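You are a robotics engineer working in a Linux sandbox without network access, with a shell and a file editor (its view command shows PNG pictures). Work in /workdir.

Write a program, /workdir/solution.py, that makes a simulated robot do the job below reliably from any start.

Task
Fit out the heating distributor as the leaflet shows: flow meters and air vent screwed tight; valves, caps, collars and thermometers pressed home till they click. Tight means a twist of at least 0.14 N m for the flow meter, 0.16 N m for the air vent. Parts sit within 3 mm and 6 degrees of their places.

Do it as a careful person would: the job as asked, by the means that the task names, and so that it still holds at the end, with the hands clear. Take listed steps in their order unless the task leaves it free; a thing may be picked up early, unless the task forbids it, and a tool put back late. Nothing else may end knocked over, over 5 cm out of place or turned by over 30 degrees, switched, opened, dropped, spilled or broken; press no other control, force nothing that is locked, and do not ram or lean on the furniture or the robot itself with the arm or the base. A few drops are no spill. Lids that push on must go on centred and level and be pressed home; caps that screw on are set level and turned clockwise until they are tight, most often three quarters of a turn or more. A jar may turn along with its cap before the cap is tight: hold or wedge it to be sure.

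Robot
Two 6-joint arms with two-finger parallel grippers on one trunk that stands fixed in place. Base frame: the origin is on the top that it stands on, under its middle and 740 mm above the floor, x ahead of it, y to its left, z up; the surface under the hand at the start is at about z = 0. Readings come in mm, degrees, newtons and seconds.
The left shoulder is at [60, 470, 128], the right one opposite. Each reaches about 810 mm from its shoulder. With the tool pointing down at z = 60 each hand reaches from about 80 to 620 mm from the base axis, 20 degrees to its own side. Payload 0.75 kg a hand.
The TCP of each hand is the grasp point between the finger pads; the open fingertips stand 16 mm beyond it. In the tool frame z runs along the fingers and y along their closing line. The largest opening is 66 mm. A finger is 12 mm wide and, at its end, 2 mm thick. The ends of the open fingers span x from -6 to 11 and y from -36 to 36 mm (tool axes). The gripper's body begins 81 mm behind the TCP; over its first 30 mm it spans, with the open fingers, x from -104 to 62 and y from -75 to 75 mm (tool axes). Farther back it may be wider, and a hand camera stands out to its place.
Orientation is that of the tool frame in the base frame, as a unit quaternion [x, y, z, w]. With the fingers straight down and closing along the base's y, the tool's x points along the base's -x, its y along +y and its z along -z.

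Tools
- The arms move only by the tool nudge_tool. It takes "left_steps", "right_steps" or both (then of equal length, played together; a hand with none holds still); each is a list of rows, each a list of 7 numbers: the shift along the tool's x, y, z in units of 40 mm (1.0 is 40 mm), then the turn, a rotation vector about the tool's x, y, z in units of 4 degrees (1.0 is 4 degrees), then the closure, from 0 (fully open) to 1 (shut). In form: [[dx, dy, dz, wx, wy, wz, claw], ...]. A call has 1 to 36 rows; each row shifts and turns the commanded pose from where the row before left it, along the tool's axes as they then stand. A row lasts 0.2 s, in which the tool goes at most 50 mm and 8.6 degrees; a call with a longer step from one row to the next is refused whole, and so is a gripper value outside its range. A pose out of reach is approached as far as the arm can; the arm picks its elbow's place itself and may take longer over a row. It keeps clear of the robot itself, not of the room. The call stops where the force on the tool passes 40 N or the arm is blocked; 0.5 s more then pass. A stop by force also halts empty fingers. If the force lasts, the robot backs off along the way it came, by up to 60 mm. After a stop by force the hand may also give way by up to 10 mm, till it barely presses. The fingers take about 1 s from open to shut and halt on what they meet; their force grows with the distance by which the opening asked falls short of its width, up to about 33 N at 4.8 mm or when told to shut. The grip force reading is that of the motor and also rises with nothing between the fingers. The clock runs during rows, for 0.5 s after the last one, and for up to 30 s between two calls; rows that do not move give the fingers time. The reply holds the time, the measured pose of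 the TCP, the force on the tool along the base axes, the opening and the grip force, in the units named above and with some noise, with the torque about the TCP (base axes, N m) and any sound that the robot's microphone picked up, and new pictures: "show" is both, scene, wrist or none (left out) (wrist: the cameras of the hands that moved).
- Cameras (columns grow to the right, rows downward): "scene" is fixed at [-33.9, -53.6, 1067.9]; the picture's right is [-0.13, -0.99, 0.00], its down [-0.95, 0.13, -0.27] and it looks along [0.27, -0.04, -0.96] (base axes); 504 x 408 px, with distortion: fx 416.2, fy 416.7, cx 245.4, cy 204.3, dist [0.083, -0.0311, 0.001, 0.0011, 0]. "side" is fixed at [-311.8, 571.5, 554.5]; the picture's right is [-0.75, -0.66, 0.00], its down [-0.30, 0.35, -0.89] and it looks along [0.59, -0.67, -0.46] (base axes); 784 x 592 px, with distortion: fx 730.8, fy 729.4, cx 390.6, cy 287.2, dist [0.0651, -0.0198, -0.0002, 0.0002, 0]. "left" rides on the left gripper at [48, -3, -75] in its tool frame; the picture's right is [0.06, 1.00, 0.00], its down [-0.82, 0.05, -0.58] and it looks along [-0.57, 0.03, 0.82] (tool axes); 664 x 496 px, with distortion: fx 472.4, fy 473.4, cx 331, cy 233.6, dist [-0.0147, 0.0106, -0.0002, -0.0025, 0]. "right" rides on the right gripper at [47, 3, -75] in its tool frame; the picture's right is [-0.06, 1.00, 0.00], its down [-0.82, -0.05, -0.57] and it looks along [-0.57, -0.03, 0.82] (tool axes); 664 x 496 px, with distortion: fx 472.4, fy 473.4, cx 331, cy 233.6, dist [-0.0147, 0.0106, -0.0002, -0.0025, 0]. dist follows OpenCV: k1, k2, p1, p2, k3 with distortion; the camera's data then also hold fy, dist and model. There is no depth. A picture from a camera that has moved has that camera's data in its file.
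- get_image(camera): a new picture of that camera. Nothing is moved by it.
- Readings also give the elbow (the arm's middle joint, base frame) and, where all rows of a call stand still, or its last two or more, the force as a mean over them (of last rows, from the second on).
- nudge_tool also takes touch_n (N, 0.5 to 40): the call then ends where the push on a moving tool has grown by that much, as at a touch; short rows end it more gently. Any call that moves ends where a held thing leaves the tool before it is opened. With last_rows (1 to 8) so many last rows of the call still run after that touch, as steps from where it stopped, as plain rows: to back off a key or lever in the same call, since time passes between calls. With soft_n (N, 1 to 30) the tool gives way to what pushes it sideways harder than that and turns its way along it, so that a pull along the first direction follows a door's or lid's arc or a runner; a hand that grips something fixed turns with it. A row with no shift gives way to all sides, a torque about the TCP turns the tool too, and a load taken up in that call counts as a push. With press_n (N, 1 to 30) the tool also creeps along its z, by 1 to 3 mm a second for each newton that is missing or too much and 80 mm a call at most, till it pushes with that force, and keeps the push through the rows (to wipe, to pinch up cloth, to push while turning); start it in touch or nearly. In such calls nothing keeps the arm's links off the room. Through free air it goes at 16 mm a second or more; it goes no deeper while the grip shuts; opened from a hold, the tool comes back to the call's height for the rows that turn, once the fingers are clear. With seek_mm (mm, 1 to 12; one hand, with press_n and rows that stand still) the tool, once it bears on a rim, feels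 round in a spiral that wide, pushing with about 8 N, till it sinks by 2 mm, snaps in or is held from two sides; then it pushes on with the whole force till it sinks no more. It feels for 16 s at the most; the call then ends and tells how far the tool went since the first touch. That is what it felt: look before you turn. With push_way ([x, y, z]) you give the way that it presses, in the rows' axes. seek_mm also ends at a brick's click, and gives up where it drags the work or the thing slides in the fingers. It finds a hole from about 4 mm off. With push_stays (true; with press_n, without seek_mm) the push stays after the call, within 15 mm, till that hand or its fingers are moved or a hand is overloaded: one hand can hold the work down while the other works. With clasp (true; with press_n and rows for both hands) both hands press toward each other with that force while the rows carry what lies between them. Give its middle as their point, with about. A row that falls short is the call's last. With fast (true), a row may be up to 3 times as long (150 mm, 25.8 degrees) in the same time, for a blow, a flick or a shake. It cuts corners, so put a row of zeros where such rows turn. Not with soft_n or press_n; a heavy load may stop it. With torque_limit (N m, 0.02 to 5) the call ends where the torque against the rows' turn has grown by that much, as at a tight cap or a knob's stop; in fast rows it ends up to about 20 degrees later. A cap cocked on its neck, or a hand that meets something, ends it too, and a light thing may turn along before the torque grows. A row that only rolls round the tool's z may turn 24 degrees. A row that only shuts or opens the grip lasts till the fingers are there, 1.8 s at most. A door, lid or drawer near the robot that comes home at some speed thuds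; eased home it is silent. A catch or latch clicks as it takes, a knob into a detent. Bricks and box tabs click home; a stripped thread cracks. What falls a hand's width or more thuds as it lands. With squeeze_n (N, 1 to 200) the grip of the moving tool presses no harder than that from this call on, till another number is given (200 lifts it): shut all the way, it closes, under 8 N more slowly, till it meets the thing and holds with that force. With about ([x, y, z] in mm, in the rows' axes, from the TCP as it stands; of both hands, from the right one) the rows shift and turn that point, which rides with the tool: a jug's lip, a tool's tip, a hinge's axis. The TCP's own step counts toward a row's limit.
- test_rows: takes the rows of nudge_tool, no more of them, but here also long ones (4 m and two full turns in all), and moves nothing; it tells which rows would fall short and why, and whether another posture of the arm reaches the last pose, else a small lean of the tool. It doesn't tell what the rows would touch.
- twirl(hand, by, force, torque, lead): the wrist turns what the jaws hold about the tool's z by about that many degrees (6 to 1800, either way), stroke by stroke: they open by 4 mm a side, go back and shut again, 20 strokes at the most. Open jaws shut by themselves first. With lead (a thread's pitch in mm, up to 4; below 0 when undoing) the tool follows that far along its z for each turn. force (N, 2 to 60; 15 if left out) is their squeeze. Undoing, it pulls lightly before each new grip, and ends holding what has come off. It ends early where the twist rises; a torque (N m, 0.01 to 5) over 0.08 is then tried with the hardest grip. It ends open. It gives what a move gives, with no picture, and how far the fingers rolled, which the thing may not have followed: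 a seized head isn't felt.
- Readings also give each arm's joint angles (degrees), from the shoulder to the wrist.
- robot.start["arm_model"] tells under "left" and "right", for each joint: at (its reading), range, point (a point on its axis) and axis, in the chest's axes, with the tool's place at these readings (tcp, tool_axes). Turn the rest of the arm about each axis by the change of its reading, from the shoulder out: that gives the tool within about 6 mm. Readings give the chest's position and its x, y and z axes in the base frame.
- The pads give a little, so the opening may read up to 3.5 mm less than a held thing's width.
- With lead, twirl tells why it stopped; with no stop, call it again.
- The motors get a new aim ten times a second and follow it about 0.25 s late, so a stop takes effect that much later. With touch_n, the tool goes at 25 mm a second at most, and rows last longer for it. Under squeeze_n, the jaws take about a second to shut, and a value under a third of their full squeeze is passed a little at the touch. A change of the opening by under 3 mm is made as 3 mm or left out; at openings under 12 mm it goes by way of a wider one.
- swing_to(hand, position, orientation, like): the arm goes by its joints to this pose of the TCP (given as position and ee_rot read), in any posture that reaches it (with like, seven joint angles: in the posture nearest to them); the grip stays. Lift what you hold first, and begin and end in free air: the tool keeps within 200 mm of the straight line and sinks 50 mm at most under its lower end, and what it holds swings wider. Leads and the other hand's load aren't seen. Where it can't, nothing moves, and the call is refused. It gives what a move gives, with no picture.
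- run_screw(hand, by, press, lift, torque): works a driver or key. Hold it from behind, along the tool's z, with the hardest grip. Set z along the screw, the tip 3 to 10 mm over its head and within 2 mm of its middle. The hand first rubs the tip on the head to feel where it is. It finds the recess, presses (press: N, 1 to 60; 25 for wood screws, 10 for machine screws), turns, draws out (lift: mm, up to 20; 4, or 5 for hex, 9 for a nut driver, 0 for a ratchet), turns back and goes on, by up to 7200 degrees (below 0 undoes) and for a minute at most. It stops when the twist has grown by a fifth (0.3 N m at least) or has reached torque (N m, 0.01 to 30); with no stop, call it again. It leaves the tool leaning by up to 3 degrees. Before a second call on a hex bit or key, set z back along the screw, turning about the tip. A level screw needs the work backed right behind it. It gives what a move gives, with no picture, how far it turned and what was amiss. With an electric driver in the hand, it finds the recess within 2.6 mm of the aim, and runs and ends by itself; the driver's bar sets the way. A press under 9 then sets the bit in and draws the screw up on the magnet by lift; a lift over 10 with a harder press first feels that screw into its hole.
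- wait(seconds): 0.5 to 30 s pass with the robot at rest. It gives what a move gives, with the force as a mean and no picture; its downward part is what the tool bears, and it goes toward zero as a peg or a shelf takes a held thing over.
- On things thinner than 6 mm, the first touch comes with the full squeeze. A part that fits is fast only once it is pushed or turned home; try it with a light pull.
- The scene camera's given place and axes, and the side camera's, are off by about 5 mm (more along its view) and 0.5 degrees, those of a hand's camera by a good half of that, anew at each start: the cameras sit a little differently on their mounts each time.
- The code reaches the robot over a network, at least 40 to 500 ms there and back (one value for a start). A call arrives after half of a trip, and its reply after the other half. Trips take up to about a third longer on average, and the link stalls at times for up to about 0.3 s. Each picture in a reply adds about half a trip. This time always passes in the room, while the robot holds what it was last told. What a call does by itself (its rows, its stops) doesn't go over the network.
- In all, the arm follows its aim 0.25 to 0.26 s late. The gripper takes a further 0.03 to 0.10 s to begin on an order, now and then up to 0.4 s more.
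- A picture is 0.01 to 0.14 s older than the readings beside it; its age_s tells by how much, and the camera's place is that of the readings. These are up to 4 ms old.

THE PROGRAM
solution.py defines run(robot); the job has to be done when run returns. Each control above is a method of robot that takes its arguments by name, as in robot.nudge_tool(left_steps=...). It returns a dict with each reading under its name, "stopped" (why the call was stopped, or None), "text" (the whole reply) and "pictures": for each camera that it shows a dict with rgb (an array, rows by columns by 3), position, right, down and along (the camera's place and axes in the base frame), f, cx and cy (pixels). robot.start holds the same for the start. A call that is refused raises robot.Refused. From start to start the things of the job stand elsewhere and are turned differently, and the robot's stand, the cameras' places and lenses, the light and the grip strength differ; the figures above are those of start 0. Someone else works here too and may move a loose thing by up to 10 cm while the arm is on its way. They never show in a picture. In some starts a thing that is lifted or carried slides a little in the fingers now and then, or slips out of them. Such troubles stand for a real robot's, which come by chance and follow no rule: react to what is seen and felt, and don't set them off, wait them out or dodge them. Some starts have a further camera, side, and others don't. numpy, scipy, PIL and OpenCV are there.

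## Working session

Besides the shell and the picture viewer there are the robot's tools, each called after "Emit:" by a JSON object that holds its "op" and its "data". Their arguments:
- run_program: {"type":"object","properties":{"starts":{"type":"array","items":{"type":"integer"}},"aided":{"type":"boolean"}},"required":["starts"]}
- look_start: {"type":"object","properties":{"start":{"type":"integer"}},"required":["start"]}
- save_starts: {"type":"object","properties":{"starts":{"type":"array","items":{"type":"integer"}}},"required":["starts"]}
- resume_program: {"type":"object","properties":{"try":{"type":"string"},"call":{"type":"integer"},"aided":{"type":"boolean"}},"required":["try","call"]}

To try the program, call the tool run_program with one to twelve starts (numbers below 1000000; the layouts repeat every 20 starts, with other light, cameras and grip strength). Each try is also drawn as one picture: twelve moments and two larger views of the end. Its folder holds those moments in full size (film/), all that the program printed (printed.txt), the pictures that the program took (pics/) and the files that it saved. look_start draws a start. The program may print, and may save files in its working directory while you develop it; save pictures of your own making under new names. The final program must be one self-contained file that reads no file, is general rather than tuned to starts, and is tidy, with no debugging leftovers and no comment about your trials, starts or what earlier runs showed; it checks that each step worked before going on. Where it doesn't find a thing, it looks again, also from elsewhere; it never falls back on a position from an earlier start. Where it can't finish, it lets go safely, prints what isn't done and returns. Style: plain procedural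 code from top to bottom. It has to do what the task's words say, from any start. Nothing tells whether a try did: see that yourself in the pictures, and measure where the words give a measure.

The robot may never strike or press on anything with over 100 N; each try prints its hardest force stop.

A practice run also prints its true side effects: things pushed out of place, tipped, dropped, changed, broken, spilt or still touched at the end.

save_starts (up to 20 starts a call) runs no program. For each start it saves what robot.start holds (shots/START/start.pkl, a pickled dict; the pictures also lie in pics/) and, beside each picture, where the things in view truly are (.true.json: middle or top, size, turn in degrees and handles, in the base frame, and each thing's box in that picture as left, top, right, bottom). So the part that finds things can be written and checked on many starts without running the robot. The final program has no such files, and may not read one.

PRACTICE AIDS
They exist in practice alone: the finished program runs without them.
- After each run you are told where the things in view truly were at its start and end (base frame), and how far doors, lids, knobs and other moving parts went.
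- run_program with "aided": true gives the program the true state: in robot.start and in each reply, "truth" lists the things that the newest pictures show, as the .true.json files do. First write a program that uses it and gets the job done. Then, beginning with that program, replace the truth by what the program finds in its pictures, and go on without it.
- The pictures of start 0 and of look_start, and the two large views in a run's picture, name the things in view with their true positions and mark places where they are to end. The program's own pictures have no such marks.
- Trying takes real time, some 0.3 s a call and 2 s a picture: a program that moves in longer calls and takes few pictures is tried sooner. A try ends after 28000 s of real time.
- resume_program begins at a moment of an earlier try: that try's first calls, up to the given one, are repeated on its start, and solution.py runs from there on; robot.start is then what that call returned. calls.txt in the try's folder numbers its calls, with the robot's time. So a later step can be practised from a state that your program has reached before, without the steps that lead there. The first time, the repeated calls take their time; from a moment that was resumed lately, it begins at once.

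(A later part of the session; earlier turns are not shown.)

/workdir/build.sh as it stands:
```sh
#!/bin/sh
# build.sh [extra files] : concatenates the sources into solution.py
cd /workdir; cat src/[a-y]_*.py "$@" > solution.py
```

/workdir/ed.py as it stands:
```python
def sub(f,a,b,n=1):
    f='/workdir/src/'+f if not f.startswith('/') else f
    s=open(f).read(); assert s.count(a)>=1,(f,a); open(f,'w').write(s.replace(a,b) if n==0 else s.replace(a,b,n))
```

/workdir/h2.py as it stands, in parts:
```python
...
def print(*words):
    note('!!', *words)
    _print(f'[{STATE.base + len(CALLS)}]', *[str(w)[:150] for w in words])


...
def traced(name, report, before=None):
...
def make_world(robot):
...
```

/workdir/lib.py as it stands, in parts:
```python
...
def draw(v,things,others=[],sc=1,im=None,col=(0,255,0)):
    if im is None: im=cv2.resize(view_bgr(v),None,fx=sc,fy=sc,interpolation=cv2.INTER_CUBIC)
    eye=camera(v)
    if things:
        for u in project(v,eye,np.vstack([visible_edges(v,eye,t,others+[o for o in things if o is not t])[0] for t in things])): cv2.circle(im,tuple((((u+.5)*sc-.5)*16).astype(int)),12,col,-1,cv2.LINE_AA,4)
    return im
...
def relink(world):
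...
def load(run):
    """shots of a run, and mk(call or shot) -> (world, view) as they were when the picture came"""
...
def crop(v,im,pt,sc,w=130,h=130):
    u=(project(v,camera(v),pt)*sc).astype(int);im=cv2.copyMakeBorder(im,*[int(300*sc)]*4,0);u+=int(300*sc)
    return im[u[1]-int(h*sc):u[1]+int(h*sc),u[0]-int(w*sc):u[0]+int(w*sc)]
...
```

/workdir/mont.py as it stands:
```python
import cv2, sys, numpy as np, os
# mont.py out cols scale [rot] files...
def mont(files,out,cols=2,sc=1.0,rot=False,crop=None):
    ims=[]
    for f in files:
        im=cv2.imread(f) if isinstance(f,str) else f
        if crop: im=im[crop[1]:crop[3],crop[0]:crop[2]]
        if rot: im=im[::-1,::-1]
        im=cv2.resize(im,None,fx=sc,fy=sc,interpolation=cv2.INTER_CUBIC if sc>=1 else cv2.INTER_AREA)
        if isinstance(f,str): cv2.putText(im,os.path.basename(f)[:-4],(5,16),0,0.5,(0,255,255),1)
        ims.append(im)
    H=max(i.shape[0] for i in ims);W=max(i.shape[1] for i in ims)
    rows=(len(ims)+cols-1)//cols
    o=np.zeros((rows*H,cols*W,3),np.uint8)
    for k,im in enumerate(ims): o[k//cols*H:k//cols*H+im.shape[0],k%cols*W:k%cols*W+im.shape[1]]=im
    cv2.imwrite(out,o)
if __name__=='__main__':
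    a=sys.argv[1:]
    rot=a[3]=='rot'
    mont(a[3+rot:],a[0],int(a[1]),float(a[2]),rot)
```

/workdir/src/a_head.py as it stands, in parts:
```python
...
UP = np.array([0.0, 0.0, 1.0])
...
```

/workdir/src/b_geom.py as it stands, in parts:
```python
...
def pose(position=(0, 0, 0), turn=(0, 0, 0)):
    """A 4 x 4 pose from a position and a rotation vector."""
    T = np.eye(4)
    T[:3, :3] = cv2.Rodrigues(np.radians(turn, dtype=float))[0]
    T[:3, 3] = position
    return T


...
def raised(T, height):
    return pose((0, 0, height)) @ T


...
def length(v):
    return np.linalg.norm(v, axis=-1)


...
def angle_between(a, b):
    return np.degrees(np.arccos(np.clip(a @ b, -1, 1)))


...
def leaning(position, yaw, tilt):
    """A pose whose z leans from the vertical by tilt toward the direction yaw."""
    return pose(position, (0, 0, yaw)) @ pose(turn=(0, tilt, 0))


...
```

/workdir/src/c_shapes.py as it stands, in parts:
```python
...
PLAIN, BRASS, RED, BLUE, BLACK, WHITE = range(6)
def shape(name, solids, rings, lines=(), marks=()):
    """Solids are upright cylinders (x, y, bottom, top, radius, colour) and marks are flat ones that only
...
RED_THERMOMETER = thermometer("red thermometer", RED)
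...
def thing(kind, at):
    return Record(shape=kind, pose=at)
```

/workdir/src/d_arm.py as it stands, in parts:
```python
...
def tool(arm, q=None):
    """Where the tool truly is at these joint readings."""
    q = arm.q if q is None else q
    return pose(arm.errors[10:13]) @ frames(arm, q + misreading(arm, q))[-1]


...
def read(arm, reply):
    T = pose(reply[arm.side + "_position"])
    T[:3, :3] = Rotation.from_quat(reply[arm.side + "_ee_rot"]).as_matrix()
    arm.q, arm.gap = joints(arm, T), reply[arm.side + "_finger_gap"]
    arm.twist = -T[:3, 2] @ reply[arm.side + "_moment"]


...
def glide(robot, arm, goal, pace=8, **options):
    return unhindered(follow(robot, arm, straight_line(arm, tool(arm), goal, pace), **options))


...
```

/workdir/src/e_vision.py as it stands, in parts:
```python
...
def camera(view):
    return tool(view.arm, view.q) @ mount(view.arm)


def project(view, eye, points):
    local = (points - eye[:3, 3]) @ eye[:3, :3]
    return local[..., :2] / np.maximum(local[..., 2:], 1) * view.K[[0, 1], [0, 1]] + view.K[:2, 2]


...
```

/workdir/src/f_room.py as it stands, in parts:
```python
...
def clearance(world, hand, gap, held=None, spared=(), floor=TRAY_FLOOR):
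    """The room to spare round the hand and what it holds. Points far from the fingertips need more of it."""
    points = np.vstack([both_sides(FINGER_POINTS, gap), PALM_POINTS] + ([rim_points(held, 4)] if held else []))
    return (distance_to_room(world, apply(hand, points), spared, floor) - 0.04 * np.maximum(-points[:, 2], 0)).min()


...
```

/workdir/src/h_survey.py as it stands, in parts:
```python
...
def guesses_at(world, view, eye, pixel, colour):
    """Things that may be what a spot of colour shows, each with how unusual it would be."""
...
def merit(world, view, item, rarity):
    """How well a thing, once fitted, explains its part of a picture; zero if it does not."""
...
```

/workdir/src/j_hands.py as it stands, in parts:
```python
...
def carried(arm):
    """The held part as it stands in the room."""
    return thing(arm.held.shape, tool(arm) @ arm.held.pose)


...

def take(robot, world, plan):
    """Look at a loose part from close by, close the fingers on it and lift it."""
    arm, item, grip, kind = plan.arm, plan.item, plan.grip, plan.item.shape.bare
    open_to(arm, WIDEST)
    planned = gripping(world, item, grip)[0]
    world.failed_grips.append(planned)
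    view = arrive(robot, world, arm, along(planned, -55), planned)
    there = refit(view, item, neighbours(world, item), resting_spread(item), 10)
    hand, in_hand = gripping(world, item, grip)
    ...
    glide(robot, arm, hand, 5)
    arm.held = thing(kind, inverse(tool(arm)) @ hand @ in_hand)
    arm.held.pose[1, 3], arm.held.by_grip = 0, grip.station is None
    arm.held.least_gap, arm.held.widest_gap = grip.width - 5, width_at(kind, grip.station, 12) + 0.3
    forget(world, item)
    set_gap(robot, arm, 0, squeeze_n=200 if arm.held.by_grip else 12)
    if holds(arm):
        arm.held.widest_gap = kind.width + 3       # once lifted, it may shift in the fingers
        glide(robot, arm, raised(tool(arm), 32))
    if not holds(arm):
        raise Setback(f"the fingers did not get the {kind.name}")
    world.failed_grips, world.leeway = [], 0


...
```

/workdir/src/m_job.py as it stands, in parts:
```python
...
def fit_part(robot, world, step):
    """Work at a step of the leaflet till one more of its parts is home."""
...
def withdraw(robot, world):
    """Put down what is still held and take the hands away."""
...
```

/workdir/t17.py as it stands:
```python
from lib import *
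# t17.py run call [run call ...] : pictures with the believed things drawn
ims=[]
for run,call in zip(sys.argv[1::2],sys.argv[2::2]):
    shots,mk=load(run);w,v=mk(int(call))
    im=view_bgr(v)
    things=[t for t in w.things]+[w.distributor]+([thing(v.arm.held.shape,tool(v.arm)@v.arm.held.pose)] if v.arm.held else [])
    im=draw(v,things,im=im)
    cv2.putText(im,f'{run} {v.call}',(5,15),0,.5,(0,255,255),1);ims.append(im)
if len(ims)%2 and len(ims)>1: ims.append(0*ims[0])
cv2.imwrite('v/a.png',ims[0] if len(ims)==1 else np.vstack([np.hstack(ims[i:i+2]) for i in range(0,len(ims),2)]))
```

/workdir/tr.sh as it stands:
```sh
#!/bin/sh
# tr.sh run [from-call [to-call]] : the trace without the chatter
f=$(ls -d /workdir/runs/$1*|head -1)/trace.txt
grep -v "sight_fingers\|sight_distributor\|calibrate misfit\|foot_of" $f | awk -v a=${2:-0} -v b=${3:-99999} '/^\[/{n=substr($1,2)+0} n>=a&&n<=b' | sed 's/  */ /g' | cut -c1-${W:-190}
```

Emit:
{"op": "run_program", "data": {"starts": [60,61,62,63,64,65], "aided": true}}

```text
start 60: the program ran to its end; ended at 1401 s after 284 calls; force stops 0; side effects: none; picture: runs/027_start60/film.png
truly, at the start (base frame, mm): heating distributor middle [290.0, -45.0, 47.0], turned -90.0 degrees; valve insert middle [338.0, 341.0, 21.0], turned -90.0 degrees; valve cap middle [268.0, 341.0, 18.0], turned -90.0 degrees; flow meter middle [329.0, -246.0, 19.0], turned -121.0 degrees; locking collar middle [247.0, -262.0, 10.0], turned 167.0 degrees; valve insert middle [324.0, 228.0, 16.0], turned 68.0 degrees; valve cap middle [296.0, 277.0, 18.0], turned 148.0 degrees; flow meter middle [311.0, -340.0, 16.0], turned -42.0 degrees; locking collar middle [260.0, -365.0, 10.0], turned -90.0 degrees; valve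 insert middle [240.0, 289.0, 16.0], turned 19.0 degrees; valve cap middle [240.0, 176.0, 18.0], turned 161.0 degrees; flow meter middle [330.0, -443.0, 37.0], turned -90.0 degrees; locking collar middle [260.0, -443.0, 10.0], turned -90.0 degrees; air vent middle [400.0, -443.0, 37.0], turned -90.0 degrees; red thermometer middle [400.0, -287.0, 23.0], turned -90.0 degrees; blue thermometer middle [407.0, 263.0, 23.0], turned -90.0 degrees
truly, at the end (base frame, mm): heating distributor middle [290.0, -45.0, 47.0], turned -90.0 degrees; valve insert middle [250.0, -51.0, 89.0], turned -83.0 degrees; valve cap middle [268.0, 341.0, 18.0], turned -90.0 degrees; flow meter middle [329.0, -247.0, 19.0], turned -96.0 degrees; locking collar middle [247.0, -262.0, 10.0], turned 167.0 degrees; valve insert middle [250.0, -107.0, 89.0], turned -60.0 degrees; valve cap middle [296.0, 272.0, 18.0], turned 150.0 degrees; flow meter middle [330.0, -107.0, 111.0], turned 111.0 degrees; locking collar middle [260.0, -365.0, 10.0], turned -90.0 degrees; valve insert middle [250.0, 5.0, 89.0], turned 137.0 degrees; valve cap middle [240.0, 176.0, 18.0], turned 161.0 degrees; flow meter middle [330.0, -443.0, 37.0], turned -90.0 degrees; locking collar middle [260.0, -443.0, 10.0], turned -90.0 degrees; air vent middle [400.0, -443.0, 37.0], turned -90.0 degrees; red thermometer middle [391.0, -328.0, 21.0], turned 54.0 degrees; blue thermometer middle [407.0, 262.0, 23.0], turned -90.0 degrees
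[50] Setback: test drop
[93] Setback: test drop
[109] Setback: test drop
[163] Setback: test drop
[179] Setback: test drop
[232] Setback: test drop
[248] Setback: test drop
[284] valves left 0
calls 284 sim 1400 wall 2524 cpu 600

start 61: the program ran to its end; ended at 1920 s after 361 calls; force stops 0; side effects: none; picture: runs/027_start61/film.png
truly, at the start (base frame, mm): heating distributor middle [309.0, 40.0, 47.0], turned -89.0 degrees; valve insert middle [331.0, 434.0, 21.0], turned -89.0 degrees; valve cap middle [261.0, 433.0, 18.0], turned -89.0 degrees; flow meter middle [313.0, -173.0, 16.0], turned -64.0 degrees; locking collar middle [255.0, -155.0, 10.0], turned -76.0 degrees; valve insert middle [359.0, 309.0, 16.0], turned 6.0 degrees; valve cap middle [281.0, 329.0, 18.0], turned -69.0 degrees; flow meter middle [364.0, -269.0, 16.0], turned -115.0 degrees; locking collar middle [245.0, -250.0, 10.0], turned -41.0 degrees; valve insert middle [339.0, 247.0, 16.0], turned 158.0 degrees; valve cap middle [274.0, 270.0, 18.0], turned 96.0 degrees; flow meter middle [330.0, -343.0, 37.0], turned -90.0 degrees; locking collar middle [260.0, -343.0, 10.0], turned -90.0 degrees; air vent middle [400.0, -343.0, 37.0], turned -90.0 degrees; red thermometer middle [400.0, -187.0, 23.0], turned -90.0 degrees; blue thermometer middle [403.0, 358.0, 23.0], turned -89.0 degrees
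truly, at the end (base frame, mm): heating distributor middle [309.0, 40.0, 47.0], turned -89.0 degrees; valve insert middle [268.0, 89.0, 89.0], turned 108.0 degrees; valve cap middle [261.0, 432.0, 18.0], turned -90.0 degrees; flow meter middle [313.0, -173.0, 16.0], turned -64.0 degrees; locking collar middle [255.0, -155.0, 10.0], turned -76.0 degrees; valve insert middle [269.0, 33.0, 89.0], turned 126.0 degrees; valve cap middle [408.0, 448.0, 18.0], turned 80.0 degrees; flow meter middle [349.0, -22.0, 111.0], turned -37.0 degrees; locking collar middle [245.0, -250.0, 10.0], turned -41.0 degrees; valve insert middle [269.0, -23.0, 89.0], turned 132.0 degrees; valve cap middle [275.0, 269.0, 18.0], turned 96.0 degrees; flow meter middle [330.0, -344.0, 37.0], turned -90.0 degrees; locking collar middle [260.0, -343.0, 10.0], turned -90.0 degrees; air vent middle [400.0, -343.0, 37.0], turned -90.0 degrees; red thermometer middle [400.0, -187.0, 23.0], turned -90.0 degrees; blue thermometer middle [404.0, 312.0, 21.0], turned 91.0 degrees
[49] Setback: test drop
[103] Setback: test drop
[119] Setback: test drop
[175] Setback: test drop
[191] Setback: test drop
[298] Setback: test drop
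[315] Setback: test drop
[361] valves left 0
calls 361 sim 1920 wall 3410 cpu 893

start 62: the program ran to its end; ended at 1308 s after 234 calls; force stops 0; side effects: none; picture: runs/027_start62/film.png
truly, at the start (base frame, mm): heating distributor middle [316.0, 10.0, 47.0], turned -91.0 degrees; valve insert middle [330.0, 393.0, 21.0], turned -90.0 degrees; valve cap middle [260.0, 393.0, 18.0], turned -90.0 degrees; flow meter middle [351.0, -204.0, 19.0], turned -87.0 degrees; locking collar middle [281.0, -233.0, 10.0], turned -16.0 degrees; valve insert middle [307.0, 342.0, 16.0], turned -118.0 degrees; valve cap middle [240.0, 306.0, 18.0], turned 70.0 degrees; flow meter middle [351.0, -296.0, 16.0], turned -26.0 degrees; locking collar middle [260.0, -315.0, 10.0], turned -90.0 degrees; valve insert middle [324.0, 285.0, 16.0], turned 88.0 degrees; valve cap middle [282.0, 209.0, 18.0], turned -141.0 degrees; flow meter middle [330.0, -393.0, 37.0], turned -90.0 degrees; locking collar middle [260.0, -393.0, 10.0], turned -90.0 degrees; air vent middle [400.0, -393.0, 37.0], turned -90.0 degrees; red thermometer middle [400.0, -237.0, 23.0], turned -90.0 degrees; blue thermometer middle [400.0, 315.0, 23.0], turned -90.0 degrees
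truly, at the end (base frame, mm): heating distributor middle [316.0, 9.0, 47.0], turned -91.0 degrees; valve insert middle [276.0, 4.0, 89.0], turned -122.0 degrees; valve cap middle [260.0, 393.0, 18.0], turned -90.0 degrees; flow meter middle [355.0, -53.0, 111.0], turned -117.0 degrees; locking collar middle [281.0, -233.0, 10.0], turned -16.0 degrees; valve insert middle [278.0, 60.0, 89.0], turned -165.0 degrees; valve cap middle [239.0, 306.0, 18.0], turned 70.0 degrees; flow meter middle [404.0, 103.0, 12.0], turned -11.0 degrees; locking collar middle [260.0, -315.0, 10.0], turned -90.0 degrees; valve insert middle [519.0, 274.0, 12.0], turned -10.0 degrees; valve cap middle [282.0, 209.0, 18.0], turned -141.0 degrees; flow meter middle [330.0, -393.0, 37.0], turned -90.0 degrees; locking collar middle [260.0, -393.0, 10.0], turned -90.0 degrees; air vent middle [400.0, -393.0, 37.0], turned -90.0 degrees; red thermometer middle [400.0, -237.0, 23.0], turned -90.0 degrees; blue thermometer middle [400.0, 315.0, 23.0], turned -90.0 degrees
[39] Setback: test drop
[81] Setback: test drop
[97] Setback: test drop
[140] Setback: test drop
[156] Setback: test drop
[228] FAILED: no valve insert is to be found
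[234] valves left 1
calls 234 sim 1308 wall 2435 cpu 601

start 63: the program ran to its end; ended at 1379 s after 302 calls; force stops 0; side effects: none; picture: runs/027_start63/film.png
truly, at the start (base frame, mm): heating distributor middle [301.0, -5.0, 47.0], turned -88.0 degrees; valve insert middle [335.0, 394.0, 21.0], turned -93.0 degrees; valve cap middle [265.0, 398.0, 18.0], turned -93.0 degrees; flow meter middle [234.0, -238.0, 16.0], turned 29.0 degrees; locking collar middle [281.0, -219.0, 10.0], turned -166.0 degrees; valve insert middle [368.0, 263.0, 15.0], turned 35.0 degrees; valve cap middle [261.0, 320.0, 18.0], turned -93.0 degrees; flow meter middle [352.0, -342.0, 16.0], turned 49.0 degrees; locking collar middle [255.0, -344.0, 10.0], turned 84.0 degrees; valve insert middle [319.0, 350.0, 15.0], turned 41.0 degrees; valve cap middle [252.0, 264.0, 18.0], turned 5.0 degrees; flow meter middle [330.0, -393.0, 37.0], turned -90.0 degrees; locking collar middle [260.0, -393.0, 10.0], turned -90.0 degrees; air vent middle [400.0, -393.0, 37.0], turned -90.0 degrees; red thermometer middle [400.0, -237.0, 23.0], turned -90.0 degrees; blue thermometer middle [401.0, 313.0, 23.0], turned -93.0 degrees
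truly, at the end (base frame, mm): heating distributor middle [301.0, -5.0, 47.0], turned -88.0 degrees; valve insert middle [260.0, 44.0, 89.0], turned -129.0 degrees; valve cap middle [264.0, 398.0, 18.0], turned -93.0 degrees; flow meter middle [343.0, -66.0, 111.0], turned -123.0 degrees; locking collar middle [281.0, -219.0, 10.0], turned -166.0 degrees; valve insert middle [263.0, -68.0, 89.0], turned -8.0 degrees; valve cap middle [418.0, 391.0, 18.0], turned -12.0 degrees; flow meter middle [353.0, -342.0, 16.0], turned 49.0 degrees; locking collar middle [255.0, -344.0, 10.0], turned 84.0 degrees; valve insert middle [261.0, -12.0, 89.0], turned 137.0 degrees; valve cap middle [252.0, 264.0, 18.0], turned 5.0 degrees; flow meter middle [330.0, -393.0, 37.0], turned -90.0 degrees; locking collar middle [260.0, -393.0, 10.0], turned -90.0 degrees; air vent middle [400.0, -393.0, 37.0], turned -90.0 degrees; red thermometer middle [400.0, -237.0, 23.0], turned -90.0 degrees; blue thermometer middle [401.0, 312.0, 23.0], turned -94.0 degrees
[49] Setback: test drop
[92] Setback: test drop
[119] Setback: test drop
[173] Setback: test drop
[189] Setback: test drop
[239] Setback: test drop
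[255] Setback: test drop
[302] valves left 0
calls 302 sim 1379 wall 2454 cpu 542

start 64: the program ran to its end; ended at 1268 s after 262 calls; force stops 0; side effects: none; picture: runs/027_start64/film.png
truly, at the start (base frame, mm): heating distributor middle [298.0, 0.0, 47.0], turned -84.0 degrees; valve insert middle [327.0, 393.0, 21.0], turned -87.0 degrees; valve cap middle [257.0, 389.0, 18.0], turned -87.0 degrees; flow meter middle [330.0, -237.0, 37.0], turned -90.0 degrees; locking collar middle [276.0, -264.0, 10.0], turned -167.0 degrees; valve insert middle [355.0, 372.0, 16.0], turned -74.0 degrees; valve cap middle [289.0, 328.0, 18.0], turned -118.0 degrees; flow meter middle [367.0, -308.0, 16.0], turned -54.0 degrees; locking collar middle [245.0, -329.0, 10.0], turned -132.0 degrees; valve insert middle [309.0, 258.0, 15.0], turned 141.0 degrees; valve cap middle [266.0, 234.0, 18.0], turned -87.0 degrees; flow meter middle [330.0, -393.0, 37.0], turned -90.0 degrees; locking collar middle [260.0, -393.0, 10.0], turned -90.0 degrees; air vent middle [400.0, -393.0, 37.0], turned -90.0 degrees; red thermometer middle [400.0, -237.0, 23.0], turned -90.0 degrees; blue thermometer middle [402.0, 319.0, 23.0], turned -87.0 degrees
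truly, at the end (base frame, mm): heating distributor middle [298.0, 0.0, 47.0], turned -84.0 degrees; valve insert middle [259.0, -10.0, 89.0], turned 10.0 degrees; valve cap middle [227.0, 385.0, 18.0], turned -119.0 degrees; flow meter middle [330.0, -237.0, 37.0], turned -90.0 degrees; locking collar middle [276.0, -264.0, 10.0], turned -167.0 degrees; valve insert middle [253.0, 46.0, 89.0], turned -45.0 degrees; valve cap middle [288.0, 329.0, 18.0], turned -118.0 degrees; flow meter middle [344.0, -58.0, 111.0], turned 130.0 degrees; locking collar middle [245.0, -329.0, 10.0], turned -132.0 degrees; valve insert middle [264.0, -66.0, 89.0], turned 151.0 degrees; valve cap middle [265.0, 234.0, 18.0], turned -87.0 degrees; flow meter middle [330.0, -393.0, 37.0], turned -90.0 degrees; locking collar middle [260.0, -393.0, 10.0], turned -90.0 degrees; air vent middle [400.0, -393.0, 37.0], turned -90.0 degrees; red thermometer middle [400.0, -237.0, 23.0], turned -90.0 degrees; blue thermometer middle [400.0, 320.0, 23.0], turned -80.0 degrees
[50] Setback: test drop
[82] Setback: test drop
[98] Setback: test drop
[138] Setback: test drop
[154] Setback: test drop
[194] Setback: test drop
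[210] Setback: test drop
[262] valves left 0
calls 262 sim 1268 wall 2312 cpu 572

start 65: the program ran to its end; ended at 1295 s after 243 calls; force stops 0; side effects: none; picture: runs/027_start65/film.png
truly, at the start (base frame, mm): heating distributor middle [320.0, 0.0, 47.0], turned -90.0 degrees; valve insert middle [330.0, 393.0, 21.0], turned -90.0 degrees; valve cap middle [260.0, 393.0, 18.0], turned -90.0 degrees; flow meter middle [330.0, -237.0, 37.0], turned -90.0 degrees; locking collar middle [272.0, -203.0, 10.0], turned -112.0 degrees; valve insert middle [363.0, 203.0, 15.0], turned 71.0 degrees; valve cap middle [242.0, 287.0, 18.0], turned -77.0 degrees; flow meter middle [373.0, -300.0, 16.0], turned 16.0 degrees; locking collar middle [266.0, -300.0, 10.0], turned -24.0 degrees; valve insert middle [364.0, 253.0, 15.0], turned 163.0 degrees; valve cap middle [279.0, 221.0, 18.0], turned -172.0 degrees; flow meter middle [330.0, -393.0, 37.0], turned -90.0 degrees; locking collar middle [260.0, -393.0, 10.0], turned -90.0 degrees; air vent middle [400.0, -393.0, 37.0], turned -90.0 degrees; red thermometer middle [400.0, -237.0, 23.0], turned -90.0 degrees; blue thermometer middle [400.0, 315.0, 23.0], turned -90.0 degrees
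truly, at the end (base frame, mm): heating distributor middle [320.0, 0.0, 47.0], turned -90.0 degrees; valve insert middle [280.0, 50.0, 89.0], turned -150.0 degrees; valve cap middle [260.0, 393.0, 18.0], turned -90.0 degrees; flow meter middle [330.0, -237.0, 37.0], turned -90.0 degrees; locking collar middle [272.0, -203.0, 10.0], turned -112.0 degrees; valve insert middle [536.0, 222.0, 12.0], turned -63.0 degrees; valve cap middle [242.0, 287.0, 18.0], turned -77.0 degrees; flow meter middle [360.0, -62.0, 111.0], turned 4.0 degrees; locking collar middle [266.0, -300.0, 10.0], turned -24.0 degrees; valve insert middle [280.0, -62.0, 89.0], turned 9.0 degrees; valve cap middle [279.0, 221.0, 18.0], turned -171.0 degrees; flow meter middle [330.0, -393.0, 37.0], turned -90.0 degrees; locking collar middle [260.0, -393.0, 10.0], turned -90.0 degrees; air vent middle [400.0, -393.0, 37.0], turned -90.0 degrees; red thermometer middle [400.0, -237.0, 23.0], turned -90.0 degrees; blue thermometer middle [399.0, 315.0, 23.0], turned -99.0 degrees
[49] Setback: test drop
[81] Setback: test drop
[97] Setback: test drop
[152] Setback: test drop
[168] Setback: test drop
[236] FAILED: no valve insert is to be found
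[243] valves left 1
calls 243 sim 1295 wall 2364 cpu 613
```

```bash
cd /workdir; for s in 60 61 62 63 64 65; do echo == $s; grep -E "TESTDROP|FAILED|plan_laying" runs/027_start$s/trace.txt | cut -c1-120; done; python - <<'EOF'
import pickle,numpy as np
for s,name in((60,'red thermometer'),(61,'blue thermometer')):
    calls=pickle.load(open(f'runs/027_start{s}/calls.pkl','rb'));last=None;lastn=0
    for n,c in enumerate(calls):
        for t in c['reply'].get('truth') or []:
            if t['name']==name:
                if last is not None and np.linalg.norm(np.subtract(t['centre'],last))>3:
                    print(s,'moved between calls',lastn+1,n+1,last,t['centre'],t['tilt'])
                    for k in range(lastn,n+1):
                        r=calls[k]['reply'];print('   ',k+1,r['left_position'],r['left_finger_gap'],r['right_position'],r['right_finger_gap'],r.get('heard'))
                last=t['centre'];lastn=n
EOF
```

```text
== 60
[37 295s]   plan_laying [385.0 -348.4 16.3 170.5 99.0]
[49 345s] TESTDROP flow meter at [418.2 -247.6 53.7]
[65 441s]   plan_laying [385.2 -363.0 16.3 168.2 99.0]
[92 544s] TESTDROP valve insert at [293.7 321.7 91.2]
[108 639s] TESTDROP valve insert at [284.3 219.3 67.8]
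[150 837s]   plan_laying [407.6 190.6 15.4 171.2 81.0]
[162 879s] TESTDROP valve insert at [327.8 165.6 85.2]
[178 971s] TESTDROP valve insert at [430.5 298.3 78.2]
[193 1051s]   plan_laying [405.9 340.1 15.4 99.4 81.0]
[231 1180s] TESTDROP valve insert at [276.8 276.4 63.5]
[247 1263s] TESTDROP valve insert at [387.2 201.5 62.9]
== 61
[37 300s]   plan_laying [275.2 -293.1 16.3 159.4 99.0]
[48 344s] TESTDROP flow meter at [276.6 -301.5 48.1]
[63 442s]   plan_laying [275.1 -293.4 16.3 159.4 99.0]
[90 545s]   plan_laying [354.6 405.9 15.4 137.7 81.0]
[102 591s] TESTDROP valve insert at [321.2 323.4 101.3]
[118 686s] TESTDROP valve insert at [422.4 409.6 123.8]
[133 773s]   plan_laying [397.6 437.8 15.4 114.5 81.0]
[174 914s] TESTDROP valve insert at [304.8 423.1 60.5]
[190 1015s] TESTDROP valve insert at [299.6 275.0 129.5]
[205 1105s]   plan_laying [368.4 421.5 17.5 0.0 0.0]
[238 1221s]   plan_laying [368.4 421.5 17.5 0.0 0.0]
[285 1605s]   plan_laying [397.3 452.6 17.5 0.0 0.0]
[297 1647s] TESTDROP valve insert at [427.3 338.3 71.0]
[314 1739s] TESTDROP valve insert at [391.6 413.5 57.7]
[329 1824s]   plan_laying [267.0 342.5 15.4 -151.6 81.0]
== 62
[38 304s] TESTDROP flow meter at [426.7 1.2 51.7]
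[53 395s]   plan_laying [385.0 -302.2 16.3 177.3 99.0]
[80 489s] TESTDROP valve insert at [329.8 288.0 61.8]
[96 574s] TESTDROP valve insert at [362.1 221.3 83.3]
[139 749s] TESTDROP valve insert at [360.1 279.4 106.4]
[155 829s] TESTDROP valve insert at [425.2 233.8 68.0]
[228 1292s] !! FAILED: no valve insert is to be found
== 63
[37 274s]   plan_laying [266.3 -285.0 16.3 161.9 99.0]
[48 317s] TESTDROP flow meter at [267.6 -285.8 45.0]
[63 406s]   plan_laying [267.1 -284.9 16.3 161.8 99.0]
[91 510s] TESTDROP valve insert at [315.9 346.0 71.6]
[106 596s]   plan_laying [358.6 360.4 15.4 129.8 81.0]
[118 635s] TESTDROP valve insert at [343.6 374.9 79.4]
[160 819s]   plan_laying [389.8 388.8 15.4 106.2 81.0]
[172 856s] TESTDROP valve insert at [381.1 384.1 124.9]
[188 930s] TESTDROP valve insert at [304.9 381.3 73.0]
[226 1081s]   plan_laying [405.1 388.3 17.5 0.0 0.0]
[238 1127s] TESTDROP valve insert at [362.2 330.5 95.9]
[254 1203s] TESTDROP valve insert at [354.5 375.1 50.6]
[269 1274s]   plan_laying [267.3 334.2 15.4 86.8 81.0]
== 64
[38 277s]   plan_laying [157.7 -240.6 12.3 -173.1 99.0]
[49 322s] TESTDROP flow meter at [162.8 -242.4 41.8]
[81 473s] TESTDROP valve insert at [272.4 279.9 56.9]
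[97 565s] TESTDROP valve insert at [276.1 251.7 90.7]
[137 733s] TESTDROP valve insert at [387.9 308.5 79.0]
[153 819s] TESTDROP valve insert at [296.3 272.0 87.1]
[193 981s] TESTDROP valve insert at [291.7 387.5 97.4]
[209 1066s] TESTDROP valve insert at [413.2 304.6 90.7]
[224 1155s]   plan_laying [392.5 246.2 15.4 86.1 81.0]
== 65
[37 278s]   plan_laying [154.7 -211.1 12.3 -170.1 99.0]
[48 321s] TESTDROP flow meter at [156.6 -212.0 43.2]
[80 466s] TESTDROP valve insert at [283.0 392.8 114.7]
[96 556s] TESTDROP valve insert at [392.9 223.6 123.9]
[139 738s]   plan_laying [353.4 270.3 15.4 -154.3 81.0]
[151 779s] TESTDROP valve insert at [416.3 302.8 120.3]
[167 848s] TESTDROP valve insert at [330.7 360.5 66.8]
[236 1276s] !! FAILED: no valve insert is to be found
60 moved between calls 64 65 [400.0, -286.0, 23.0] [399.0, -291.0, 34.0] 21
    64 [295.9, 467.7, 244.7] 66.0 [432.6, -270.9, 28.8] 26.0 None
    65 [295.9, 467.7, 244.7] 66.0 [433.1, -270.7, 57.8] 26.0 None
60 moved between calls 65 66 [399.0, -291.0, 34.0] [391.0, -328.0, 21.0] 180
    65 [295.9, 467.7, 244.7] 66.0 [433.1, -270.7, 57.8] 26.0 None
    66 [295.9, 467.7, 244.7] 66.0 [400.0, -364.0, 72.1] 26.0 None
61 moved between calls 293 294 [402.0, 357.0, 23.0] [405.0, 355.0, 23.0] 0
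    293 [373.7, 396.4, 33.1] 27.0 [287.0, -477.3, 236.4] 65.9 None
    294 [380.6, 390.3, 18.6] 26.6 [287.0, -477.3, 236.4] 65.9 None
61 moved between calls 295 296 [405.0, 356.0, 23.0] [404.0, 350.0, 35.0] 26
    295 [381.5, 389.3, 18.5] 22.2 [287.0, -477.3, 236.4] 65.9 None
    296 [383.0, 388.3, 50.0] 22.2 [287.0, -477.3, 236.4] 65.9 None
61 moved between calls 296 297 [404.0, 350.0, 35.0] [405.0, 314.0, 21.0] 180
    296 [383.0, 388.3, 50.0] 22.2 [287.0, -477.3, 236.4] 65.9 None
    297 [411.1, 345.0, 75.1] 22.2 [287.0, -477.3, 236.4] 65.9 None
```

```bash
cd /workdir; cat > /tmp/e.py <<'EOF'
from ed import sub
sub('j_hands.py','''def take(robot, world, plan):''','''def draw_out(robot, world, arm):
    """Bring the held part and the fingers out from under whatever overhangs them."""
    def room(shift):
        way = [(*np.divide(shift, 2), 3)] + [(*shift, rise) for rise in range(5, 34, 7)]
        spare = min(clearance(world, pose(step) @ tool(arm), arm.gap, arm.held, floor=-20) for step in way)
        return min(spare, 0) - length(shift) / 8

    shift = max(product((0, -5, 5, -11, 11, -18, 18), repeat=2), key=room)
    if any(shift):
        glide(robot, arm, pose((*shift, 5)) @ tool(arm), 4)


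def take(robot, world, plan):''')
sub('j_hands.py','''        glide(robot, arm, raised(tool(arm), 32))
''','''        if not item.shape.nest:
            draw_out(robot, world, arm)
        glide(robot, arm, raised(tool(arm), 32))
''')
EOF
PYTHONPATH=. python /tmp/e.py; cat > t48.py <<'EOF'
# what would draw_out do at each recorded take?
from lib import *
import lib
for run in sys.argv[1:]:
  for d in sorted(glob.glob(f'runs/{run}*')):
    calls=pickle.load(open(d+'/calls.pkl','rb'));start,shots=pickle.load(open(d+'/log.pkl','rb'));out=[];n_takes=0
    for n,c in enumerate(calls):
        for side in('left','right'):
            rows=c['args'].get(side+'_steps')
            if not(rows and c['args'].get('squeeze_n') and rows[0][6]==1 and c['reply'][side+'_position'][2]<60): continue
            before=[s for s in shots if s['call']<=n][-1];after=next((s for s in shots if s['call']>n),None)
            if not after: continue
            w0=relink(pickle.loads(before['world']));w=relink(pickle.loads(after['world']));a=w.arms[side=='right']
            if not a.held: continue
            read(a,c['reply']);mid=carried(a).pose[:3,3]
            it=min(w0.things,key=lambda t:length(t.pose[:3,3]-mid))
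            if it.shape.nest: continue
            n_takes+=1;got=[]
            lib.glide=lambda r,arm,goal,p:got.append(goal[:3,3]-tool(arm)[:3,3]);t0=time.time()
            lib.draw_out(None,w,a)
            if got:
                sp=[min(clearance(w,pose((*s,r))@tool(a),a.gap,a.held,floor=-20) for r in range(5,34,7)) for s in((0,0),got[0][:2])]
                out.append(f'{n+1}:{a.held.shape.name[:5]} {got[0][:2].round().astype(int)} {sp[0]:.1f}->{sp[1]:.1f}')
    print(d[5:],n_takes,' | '.join(out),f'{time.time()-t0:.1f}s',flush=True)
EOF
OMP_NUM_THREADS=1 timeout 560 python t48.py 027 025
```

```text
027_start60 8 64:flow  [ 0 11] -4.2->-0.5 1.3s
027_start61 12  0.9s
027_start62 3  1.1s
027_start63 9  0.8s
027_start64 6 167:valve [5 0] -0.5->1.4 0.9s
027_start65 5  0.8s
025_start40 12  1.1s
025_start41 14 92:flow  [-5  5] -0.7->4.1 | 271:colla [ 0 -5] -1.6->3.4 0.7s
025_start42 11 390:valve [-5  0] -1.1->3.0 | 416:valve [ 0 -5] -0.1->4.0 0.6s
025_start43 12  0.7s
025_start44 11  0.7s
025_start45 11 318:colla [ 0 -5] -1.0->2.5 0.6s
025_start46 13  0.6s
025_start47 12 96:flow  [-11   0] -0.2->3.0 | 509:cap [5 0] -1.3->1.1 0.7s
025_start48 13 97:flow  [5 0] -1.4->1.3 0.6s
025_start49 12  0.6s
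025_start50 12  0.6s
025_start51 7  0.6s
```

```bash
cd /workdir; W=230 ./tr.sh 027_start61 286 298 | cut -c1-230 | head -20; python t17.py 027_start61 293 027_start61 240
```

```text
[286 1609s] refit cap [396.4 451.8 59.7 106.5 0.1] q 0.51 c 0.96 true valve c [404.0, 449.0, 57.0] 0
[286 1609s] sight_held True [-1.7 0.1 13.0 -0.7 134.9]
[287 1613s] relax from [400.1 449.0 18.9] F [-0.6, 2.3, 10.2]
[290 1617s] ## mark 290 valve insert
[290 1617s] choose None
[290 1617s] choose None
[290 1617s] choose valve insert [399.9 380.3 17.3 154.6 81.6] cost 11.2 left {'lean': 45, 'spin': 12, 'station': None, 'lift': 0, 'width': np.float64(22.9), 'gap': np.float64(26.9)} -> (0, 320)
[291 1625s] choose None
[291 1625s] choose None
[291 1625s] choose valve insert [399.6 380.4 17.2 154.4 81.3] cost 11.0 left {'lean': 45, 'spin': 12, 'station': None, 'lift': 0, 'width': np.float64(22.9), 'gap': np.float64(26.9)} -> (0, 320)
[292 1639s] refit valve insert [399.9 381.0 17.3 154.5 81.0] q 0.50 c 0.74 true valve i [406.0, 377.0, 15.0] 81
[296 1645s] take gap 22.2 held [13.1 0.0 19.7 179.8 135.1]
[297 1647s] TESTDROP valve insert at [427.3 338.3 71.0]
[298 1648s] advance raised Setback('test drop')
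[298 1648s] !! Setback: test drop
[298 1648s] relax from [416.4 342.4 66.0] F [-10.0, 1.6, 0.2]
```

View /workdir/v/a.png

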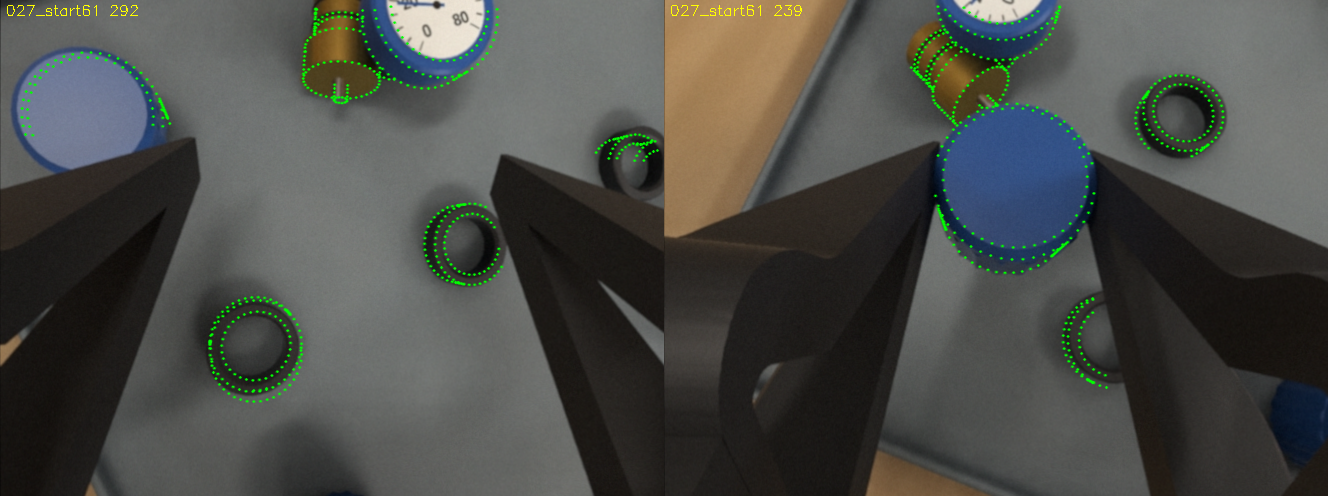

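```bash
cd /workdir; cat > x11.py <<'EOF'


traced('draw_out', lambda r, rb, w, arm: f'now at {tool(arm)[:3, 3]}')


def experiment(robot):
    world = make_world(robot)
    fit_part(robot, world, world.steps[3])
    withdraw(robot, world)
EOF
echo "027_start61 290" > resume.txt; ./build.sh h2.py x11.py; grep "## mark" runs/027_start60/trace.txt | tail -3
```

```text
[240 1229s] ## mark 240 valve insert
[256 1309s] ## mark 256 valve insert
[271 1364s] ## mark 271 valve insert
```

Emit:
{"op": "resume_program", "data": {"try": "027_start61", "call": 290, "aided": true}}

```text
start 61: the program ran to its end; ended at 1708 s after 31 calls; force stops 0; side effects: none; picture: runs/028_start61/film.png
truly, at the start (base frame, mm): heating distributor middle [309.0, 40.0, 47.0], turned -89.0 degrees; valve insert middle [331.0, 434.0, 21.0], turned -89.0 degrees; valve cap middle [261.0, 433.0, 18.0], turned -89.0 degrees; flow meter middle [313.0, -173.0, 16.0], turned -64.0 degrees; locking collar middle [255.0, -155.0, 10.0], turned -76.0 degrees; valve insert middle [359.0, 309.0, 16.0], turned 6.0 degrees; valve cap middle [281.0, 329.0, 18.0], turned -69.0 degrees; flow meter middle [364.0, -269.0, 16.0], turned -115.0 degrees; locking collar middle [245.0, -250.0, 10.0], turned -41.0 degrees; valve insert middle [339.0, 247.0, 16.0], turned 158.0 degrees; valve cap middle [274.0, 270.0, 18.0], turned 96.0 degrees; flow meter middle [330.0, -343.0, 37.0], turned -90.0 degrees; locking collar middle [260.0, -343.0, 10.0], turned -90.0 degrees; air vent middle [400.0, -343.0, 37.0], turned -90.0 degrees; red thermometer middle [400.0, -187.0, 23.0], turned -90.0 degrees; blue thermometer middle [403.0, 358.0, 23.0], turned -89.0 degrees
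truly, at the end (base frame, mm): heating distributor middle [309.0, 40.0, 47.0], turned -89.0 degrees; valve insert middle [268.0, 89.0, 89.0], turned 108.0 degrees; valve cap middle [262.0, 432.0, 18.0], turned -90.0 degrees; flow meter middle [313.0, -173.0, 16.0], turned -64.0 degrees; locking collar middle [255.0, -155.0, 10.0], turned -76.0 degrees; valve insert middle [269.0, 33.0, 89.0], turned 119.0 degrees; valve cap middle [408.0, 447.0, 18.0], turned 80.0 degrees; flow meter middle [349.0, -22.0, 111.0], turned -37.0 degrees; locking collar middle [245.0, -250.0, 10.0], turned -41.0 degrees; valve insert middle [269.0, -23.0, 89.0], turned 132.0 degrees; valve cap middle [275.0, 269.0, 18.0], turned 96.0 degrees; flow meter middle [330.0, -344.0, 37.0], turned -90.0 degrees; locking collar middle [260.0, -343.0, 10.0], turned -90.0 degrees; air vent middle [400.0, -343.0, 37.0], turned -90.0 degrees; red thermometer middle [400.0, -187.0, 23.0], turned -90.0 degrees; blue thermometer middle [405.0, 355.0, 23.0], turned -91.0 degrees
calls 31 sim 1708 wall 143 cpu 15
```

```bash
cd /workdir; grep -E "draw_out|take gap|snap" runs/028_start61/trace.txt | cut -c1-160; cat > x11.py <<'EOF'


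traced('draw_out', lambda r, rb, w, arm: f'now at {tool(arm)[:3, 3]}')


def experiment(robot):
    world = make_world(robot)
    fit_part(robot, world, world.steps[3])
    fit_part(robot, world, world.steps[5])
    withdraw(robot, world)
EOF
echo "027_start60 271" > resume.txt; ./build.sh h2.py x11.py
```

```text
[296 1646s]   draw_out now at [376.1 401.9 28.2]
[297 1647s]   take gap 22.2 held [12.8 0.0 19.3 -179.9 135.4]
[315 1695s]    * snap 
```

Emit:
{"op": "resume_program", "data": {"try": "027_start60", "call": 271, "aided": true}}

```text
start 60: the program ran to its end; ended at 1771 s after 46 calls; force stops 0; side effects: none; picture: runs/029_start60/film.png
truly, at the start (base frame, mm): heating distributor middle [290.0, -45.0, 47.0], turned -90.0 degrees; valve insert middle [338.0, 341.0, 21.0], turned -90.0 degrees; valve cap middle [268.0, 341.0, 18.0], turned -90.0 degrees; flow meter middle [329.0, -246.0, 19.0], turned -121.0 degrees; locking collar middle [247.0, -262.0, 10.0], turned 167.0 degrees; valve insert middle [324.0, 228.0, 16.0], turned 68.0 degrees; valve cap middle [296.0, 277.0, 18.0], turned 148.0 degrees; flow meter middle [311.0, -340.0, 16.0], turned -42.0 degrees; locking collar middle [260.0, -365.0, 10.0], turned -90.0 degrees; valve insert middle [240.0, 289.0, 16.0], turned 19.0 degrees; valve cap middle [240.0, 176.0, 18.0], turned 161.0 degrees; flow meter middle [330.0, -443.0, 37.0], turned -90.0 degrees; locking collar middle [260.0, -443.0, 10.0], turned -90.0 degrees; air vent middle [400.0, -443.0, 37.0], turned -90.0 degrees; red thermometer middle [400.0, -287.0, 23.0], turned -90.0 degrees; blue thermometer middle [407.0, 263.0, 23.0], turned -90.0 degrees
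truly, at the end (base frame, mm): heating distributor middle [290.0, -45.0, 47.0], turned -90.0 degrees; valve insert middle [250.0, -51.0, 89.0], turned -80.0 degrees; valve cap middle [268.0, 341.0, 18.0], turned -90.0 degrees; flow meter middle [329.0, -247.0, 19.0], turned -96.0 degrees; locking collar middle [247.0, -262.0, 10.0], turned 167.0 degrees; valve insert middle [250.0, -107.0, 89.0], turned -60.0 degrees; valve cap middle [296.0, 272.0, 18.0], turned 150.0 degrees; flow meter middle [330.0, -107.0, 111.0], turned 111.0 degrees; locking collar middle [260.0, -365.0, 10.0], turned -90.0 degrees; valve insert middle [250.0, 5.0, 89.0], turned 137.0 degrees; valve cap middle [240.0, 176.0, 18.0], turned 161.0 degrees; flow meter middle [330.0, -443.0, 37.0], turned -90.0 degrees; locking collar middle [260.0, -443.0, 10.0], turned -90.0 degrees; air vent middle [400.0, -443.0, 37.0], turned -90.0 degrees; red thermometer middle [391.0, -328.0, 21.0], turned 54.0 degrees; blue thermometer middle [407.0, 262.0, 23.0], turned -90.0 degrees
Traceback (most recent call last):
  File "solution.py", line 2174, in run
    globals().get('experiment', _run)(robot)
    ~~~~~~~~~~~~~~~~~~~~~~~~~~~~~~~~~^^^^^^^
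  File "solution.py", line 2195, in experiment
    fit_part(robot, world, world.steps[5])
    ~~~~~~~~^^^^^^^^^^^^^^^^^^^^^^^^^^^^^^
  File "solution.py", line 1992, in fit_part
    advance(robot, world, step)
    ~~~~~~~^^^^^^^^^^^^^^^^^^^^
  File "solution.py", line 2112, in call
    out = plain(*args, **kw)
  File "solution.py", line 1929, in advance
    plan = find_plan(robot, world, empty)
  File "solution.py", line 1896, in find_plan
    search_for(robot, world, places[0].shape)
    ~~~~~~~~~~^^^^^^^^^^^^^^^^^^^^^^^^^^^^^^^
  File "solution.py", line 1205, in search_for
    raise Failure(f"no {kind.name} is to be found")
<run_path>.Failure: no red thermometer is to be found
calls 46 sim 1771 wall 582 cpu 237
```

```bash
cd /workdir; W=200 ./tr.sh 029_start60 283 300 | cut -c1-200 | head -12; cat > t49.py <<'EOF'
from lib import *
import lib
shots,mk=load(sys.argv[1]);P=np.array(eval(sys.argv[2]),float);ims=[]
for s in shots:
    w,v=mk(s);eye=camera(v);u=project(v,eye,P)
    if not(40<u[0]<620 and 30<u[1]<400) or length(P-eye[:3,3])>400 or (P-eye[:3,3])@eye[:3,2]<50: continue
    w.things=[t for t in w.things if length(t.pose[:3,3]-P)>60 or t.shape.name=='nest']
    g=guesses_at(w,v,eye,u,RED)
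    g2=[(merit(w,v,it,r),it) for r,it in g]
    it=thing(RED_THERMOMETER,leaning(P,0,180));m=merit(w,v,it,0)
    print(v.call,[f'{t.shape.name[:5]}{angle_between(t.pose[:3,2],UP):.0f} m{m_:.2f} q{t.quality:.2f} c{t.colour:.2f}' for m_,t in g2],f'| true m{m:.2f} q{it.quality:.2f} c{it.colour:.2f} sh{it.share:.2f}')
    ims.append(np.vstack([crop(v,draw(v,[],sc=2),P,2,60,60),crop(v,draw(v,[it],sc=2),P,2,60,60)]))
cv2.imwrite('v/a.png',np.hstack(ims[:6]))
EOF
python t49.py 029_start60 "(389,-328,21)"
```

```text
281 ['colla0 m0.00 q0.27 c0.86', 'colla180 m0.70 q0.27 c0.85', 'red t103 m0.00 q0.15 c0.80', 'colla14 m0.67 q0.30 c0.91', 'colla170 m0.67 q0.33 c0.91'] | true m1.23 q0.65 c0.97 sh1.00
282 ['red t94 m0.00 q0.25 c0.91', 'colla0 m0.89 q0.35 c0.90', 'colla96 m0.77 q0.33 c0.90', 'colla180 m0.78 q0.33 c0.87', 'colla86 m0.75 q0.34 c0.84'] | true m1.19 q0.62 c0.95 sh1.00
283 ['colla0 m0.91 q0.37 c0.89', 'red t89 m0.81 q0.29 c0.94', 'colla91 m0.80 q0.37 c0.89', 'colla89 m0.87 q0.43 c0.91', 'colla180 m0.80 q0.35 c0.88'] | true m1.19 q0.62 c0.96 sh1.00
291 ['colla0 m0.92 q0.43 c0.97', 'colla180 m0.82 q0.41 c0.97', 'red t91 m0.00 q0.25 c0.94', 'red t54 m0.00 q0.20 c0.50', 'colla86 m0.73 q0.36 c0.93'] | true m1.12 q0.64 c0.97 sh0.52
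292 ['colla0 m0.00 q0.27 c0.87', 'colla180 m0.00 q0.26 c0.87', 'red t95 m0.00 q0.20 c0.85', 'colla97 m0.70 q0.29 c0.85', 'red t180 m0.99 q0.61 c0.96'] | true m1.18 q0.61 c0.95 sh1.00
294 ['colla0 m0.85 q0.33 c0.87', 'colla180 m0.72 q0.30 c0.84', 'red t180 m0.98 q0.60 c0.97', 'red t94 m0.00 q0.16 c0.85', 'colla17 m0.66 q0.32 c0.88'] | true m1.18 q0.60 c0.97 sh0.98
295 ['colla0 m0.94 q0.37 c0.94', 'colla180 m0.83 q0.35 c0.93', 'colla83 m0.76 q0.32 c0.91', 'red t90 m0.73 q0.27 c0.84', 'colla91 m0.77 q0.35 c0.86'] | true m1.22 q0.64 c0.97 sh1.00
304 ['colla1 m0.80 q0.29 c0.89', 'red t94 m0.00 q0.20 c0.91', 'colla93 m0.00 q0.25 c0.91', 'colla86 m0.71 q0.28 c0.94', 'colla179 m0.00 q0.24 c0.90'] | true m1.15 q0.57 c0.98 sh0.97
306 ['red t91 m0.00 q0.22 c0.92', 'colla0 m0.85 q0.32 c0.89', 'colla90 m0.84 q0.38 c0.93', 'colla89 m0.78 q0.33 c0.93', 'colla180 m0.76 q0.31 c0.89'] | true m1.24 q0.65 c0.97 sh1.00
309 [] | true m-0.00 q0.00 c0.00 sh0.00
315 [] | true m-0.00 q0.00 c0.00 sh0.00
316 ['red t93 m0.00 q0.18 c0.87', 'colla0 m0.00 q0.25 c0.88', 'colla94 m0.00 q0.24 c0.94', 'colla88 m0.00 q0.24 c0.93', 'colla9 m0.67 q0.33 c0.92'] | true m1.10 q0.55 c0.97 sh0.83
```

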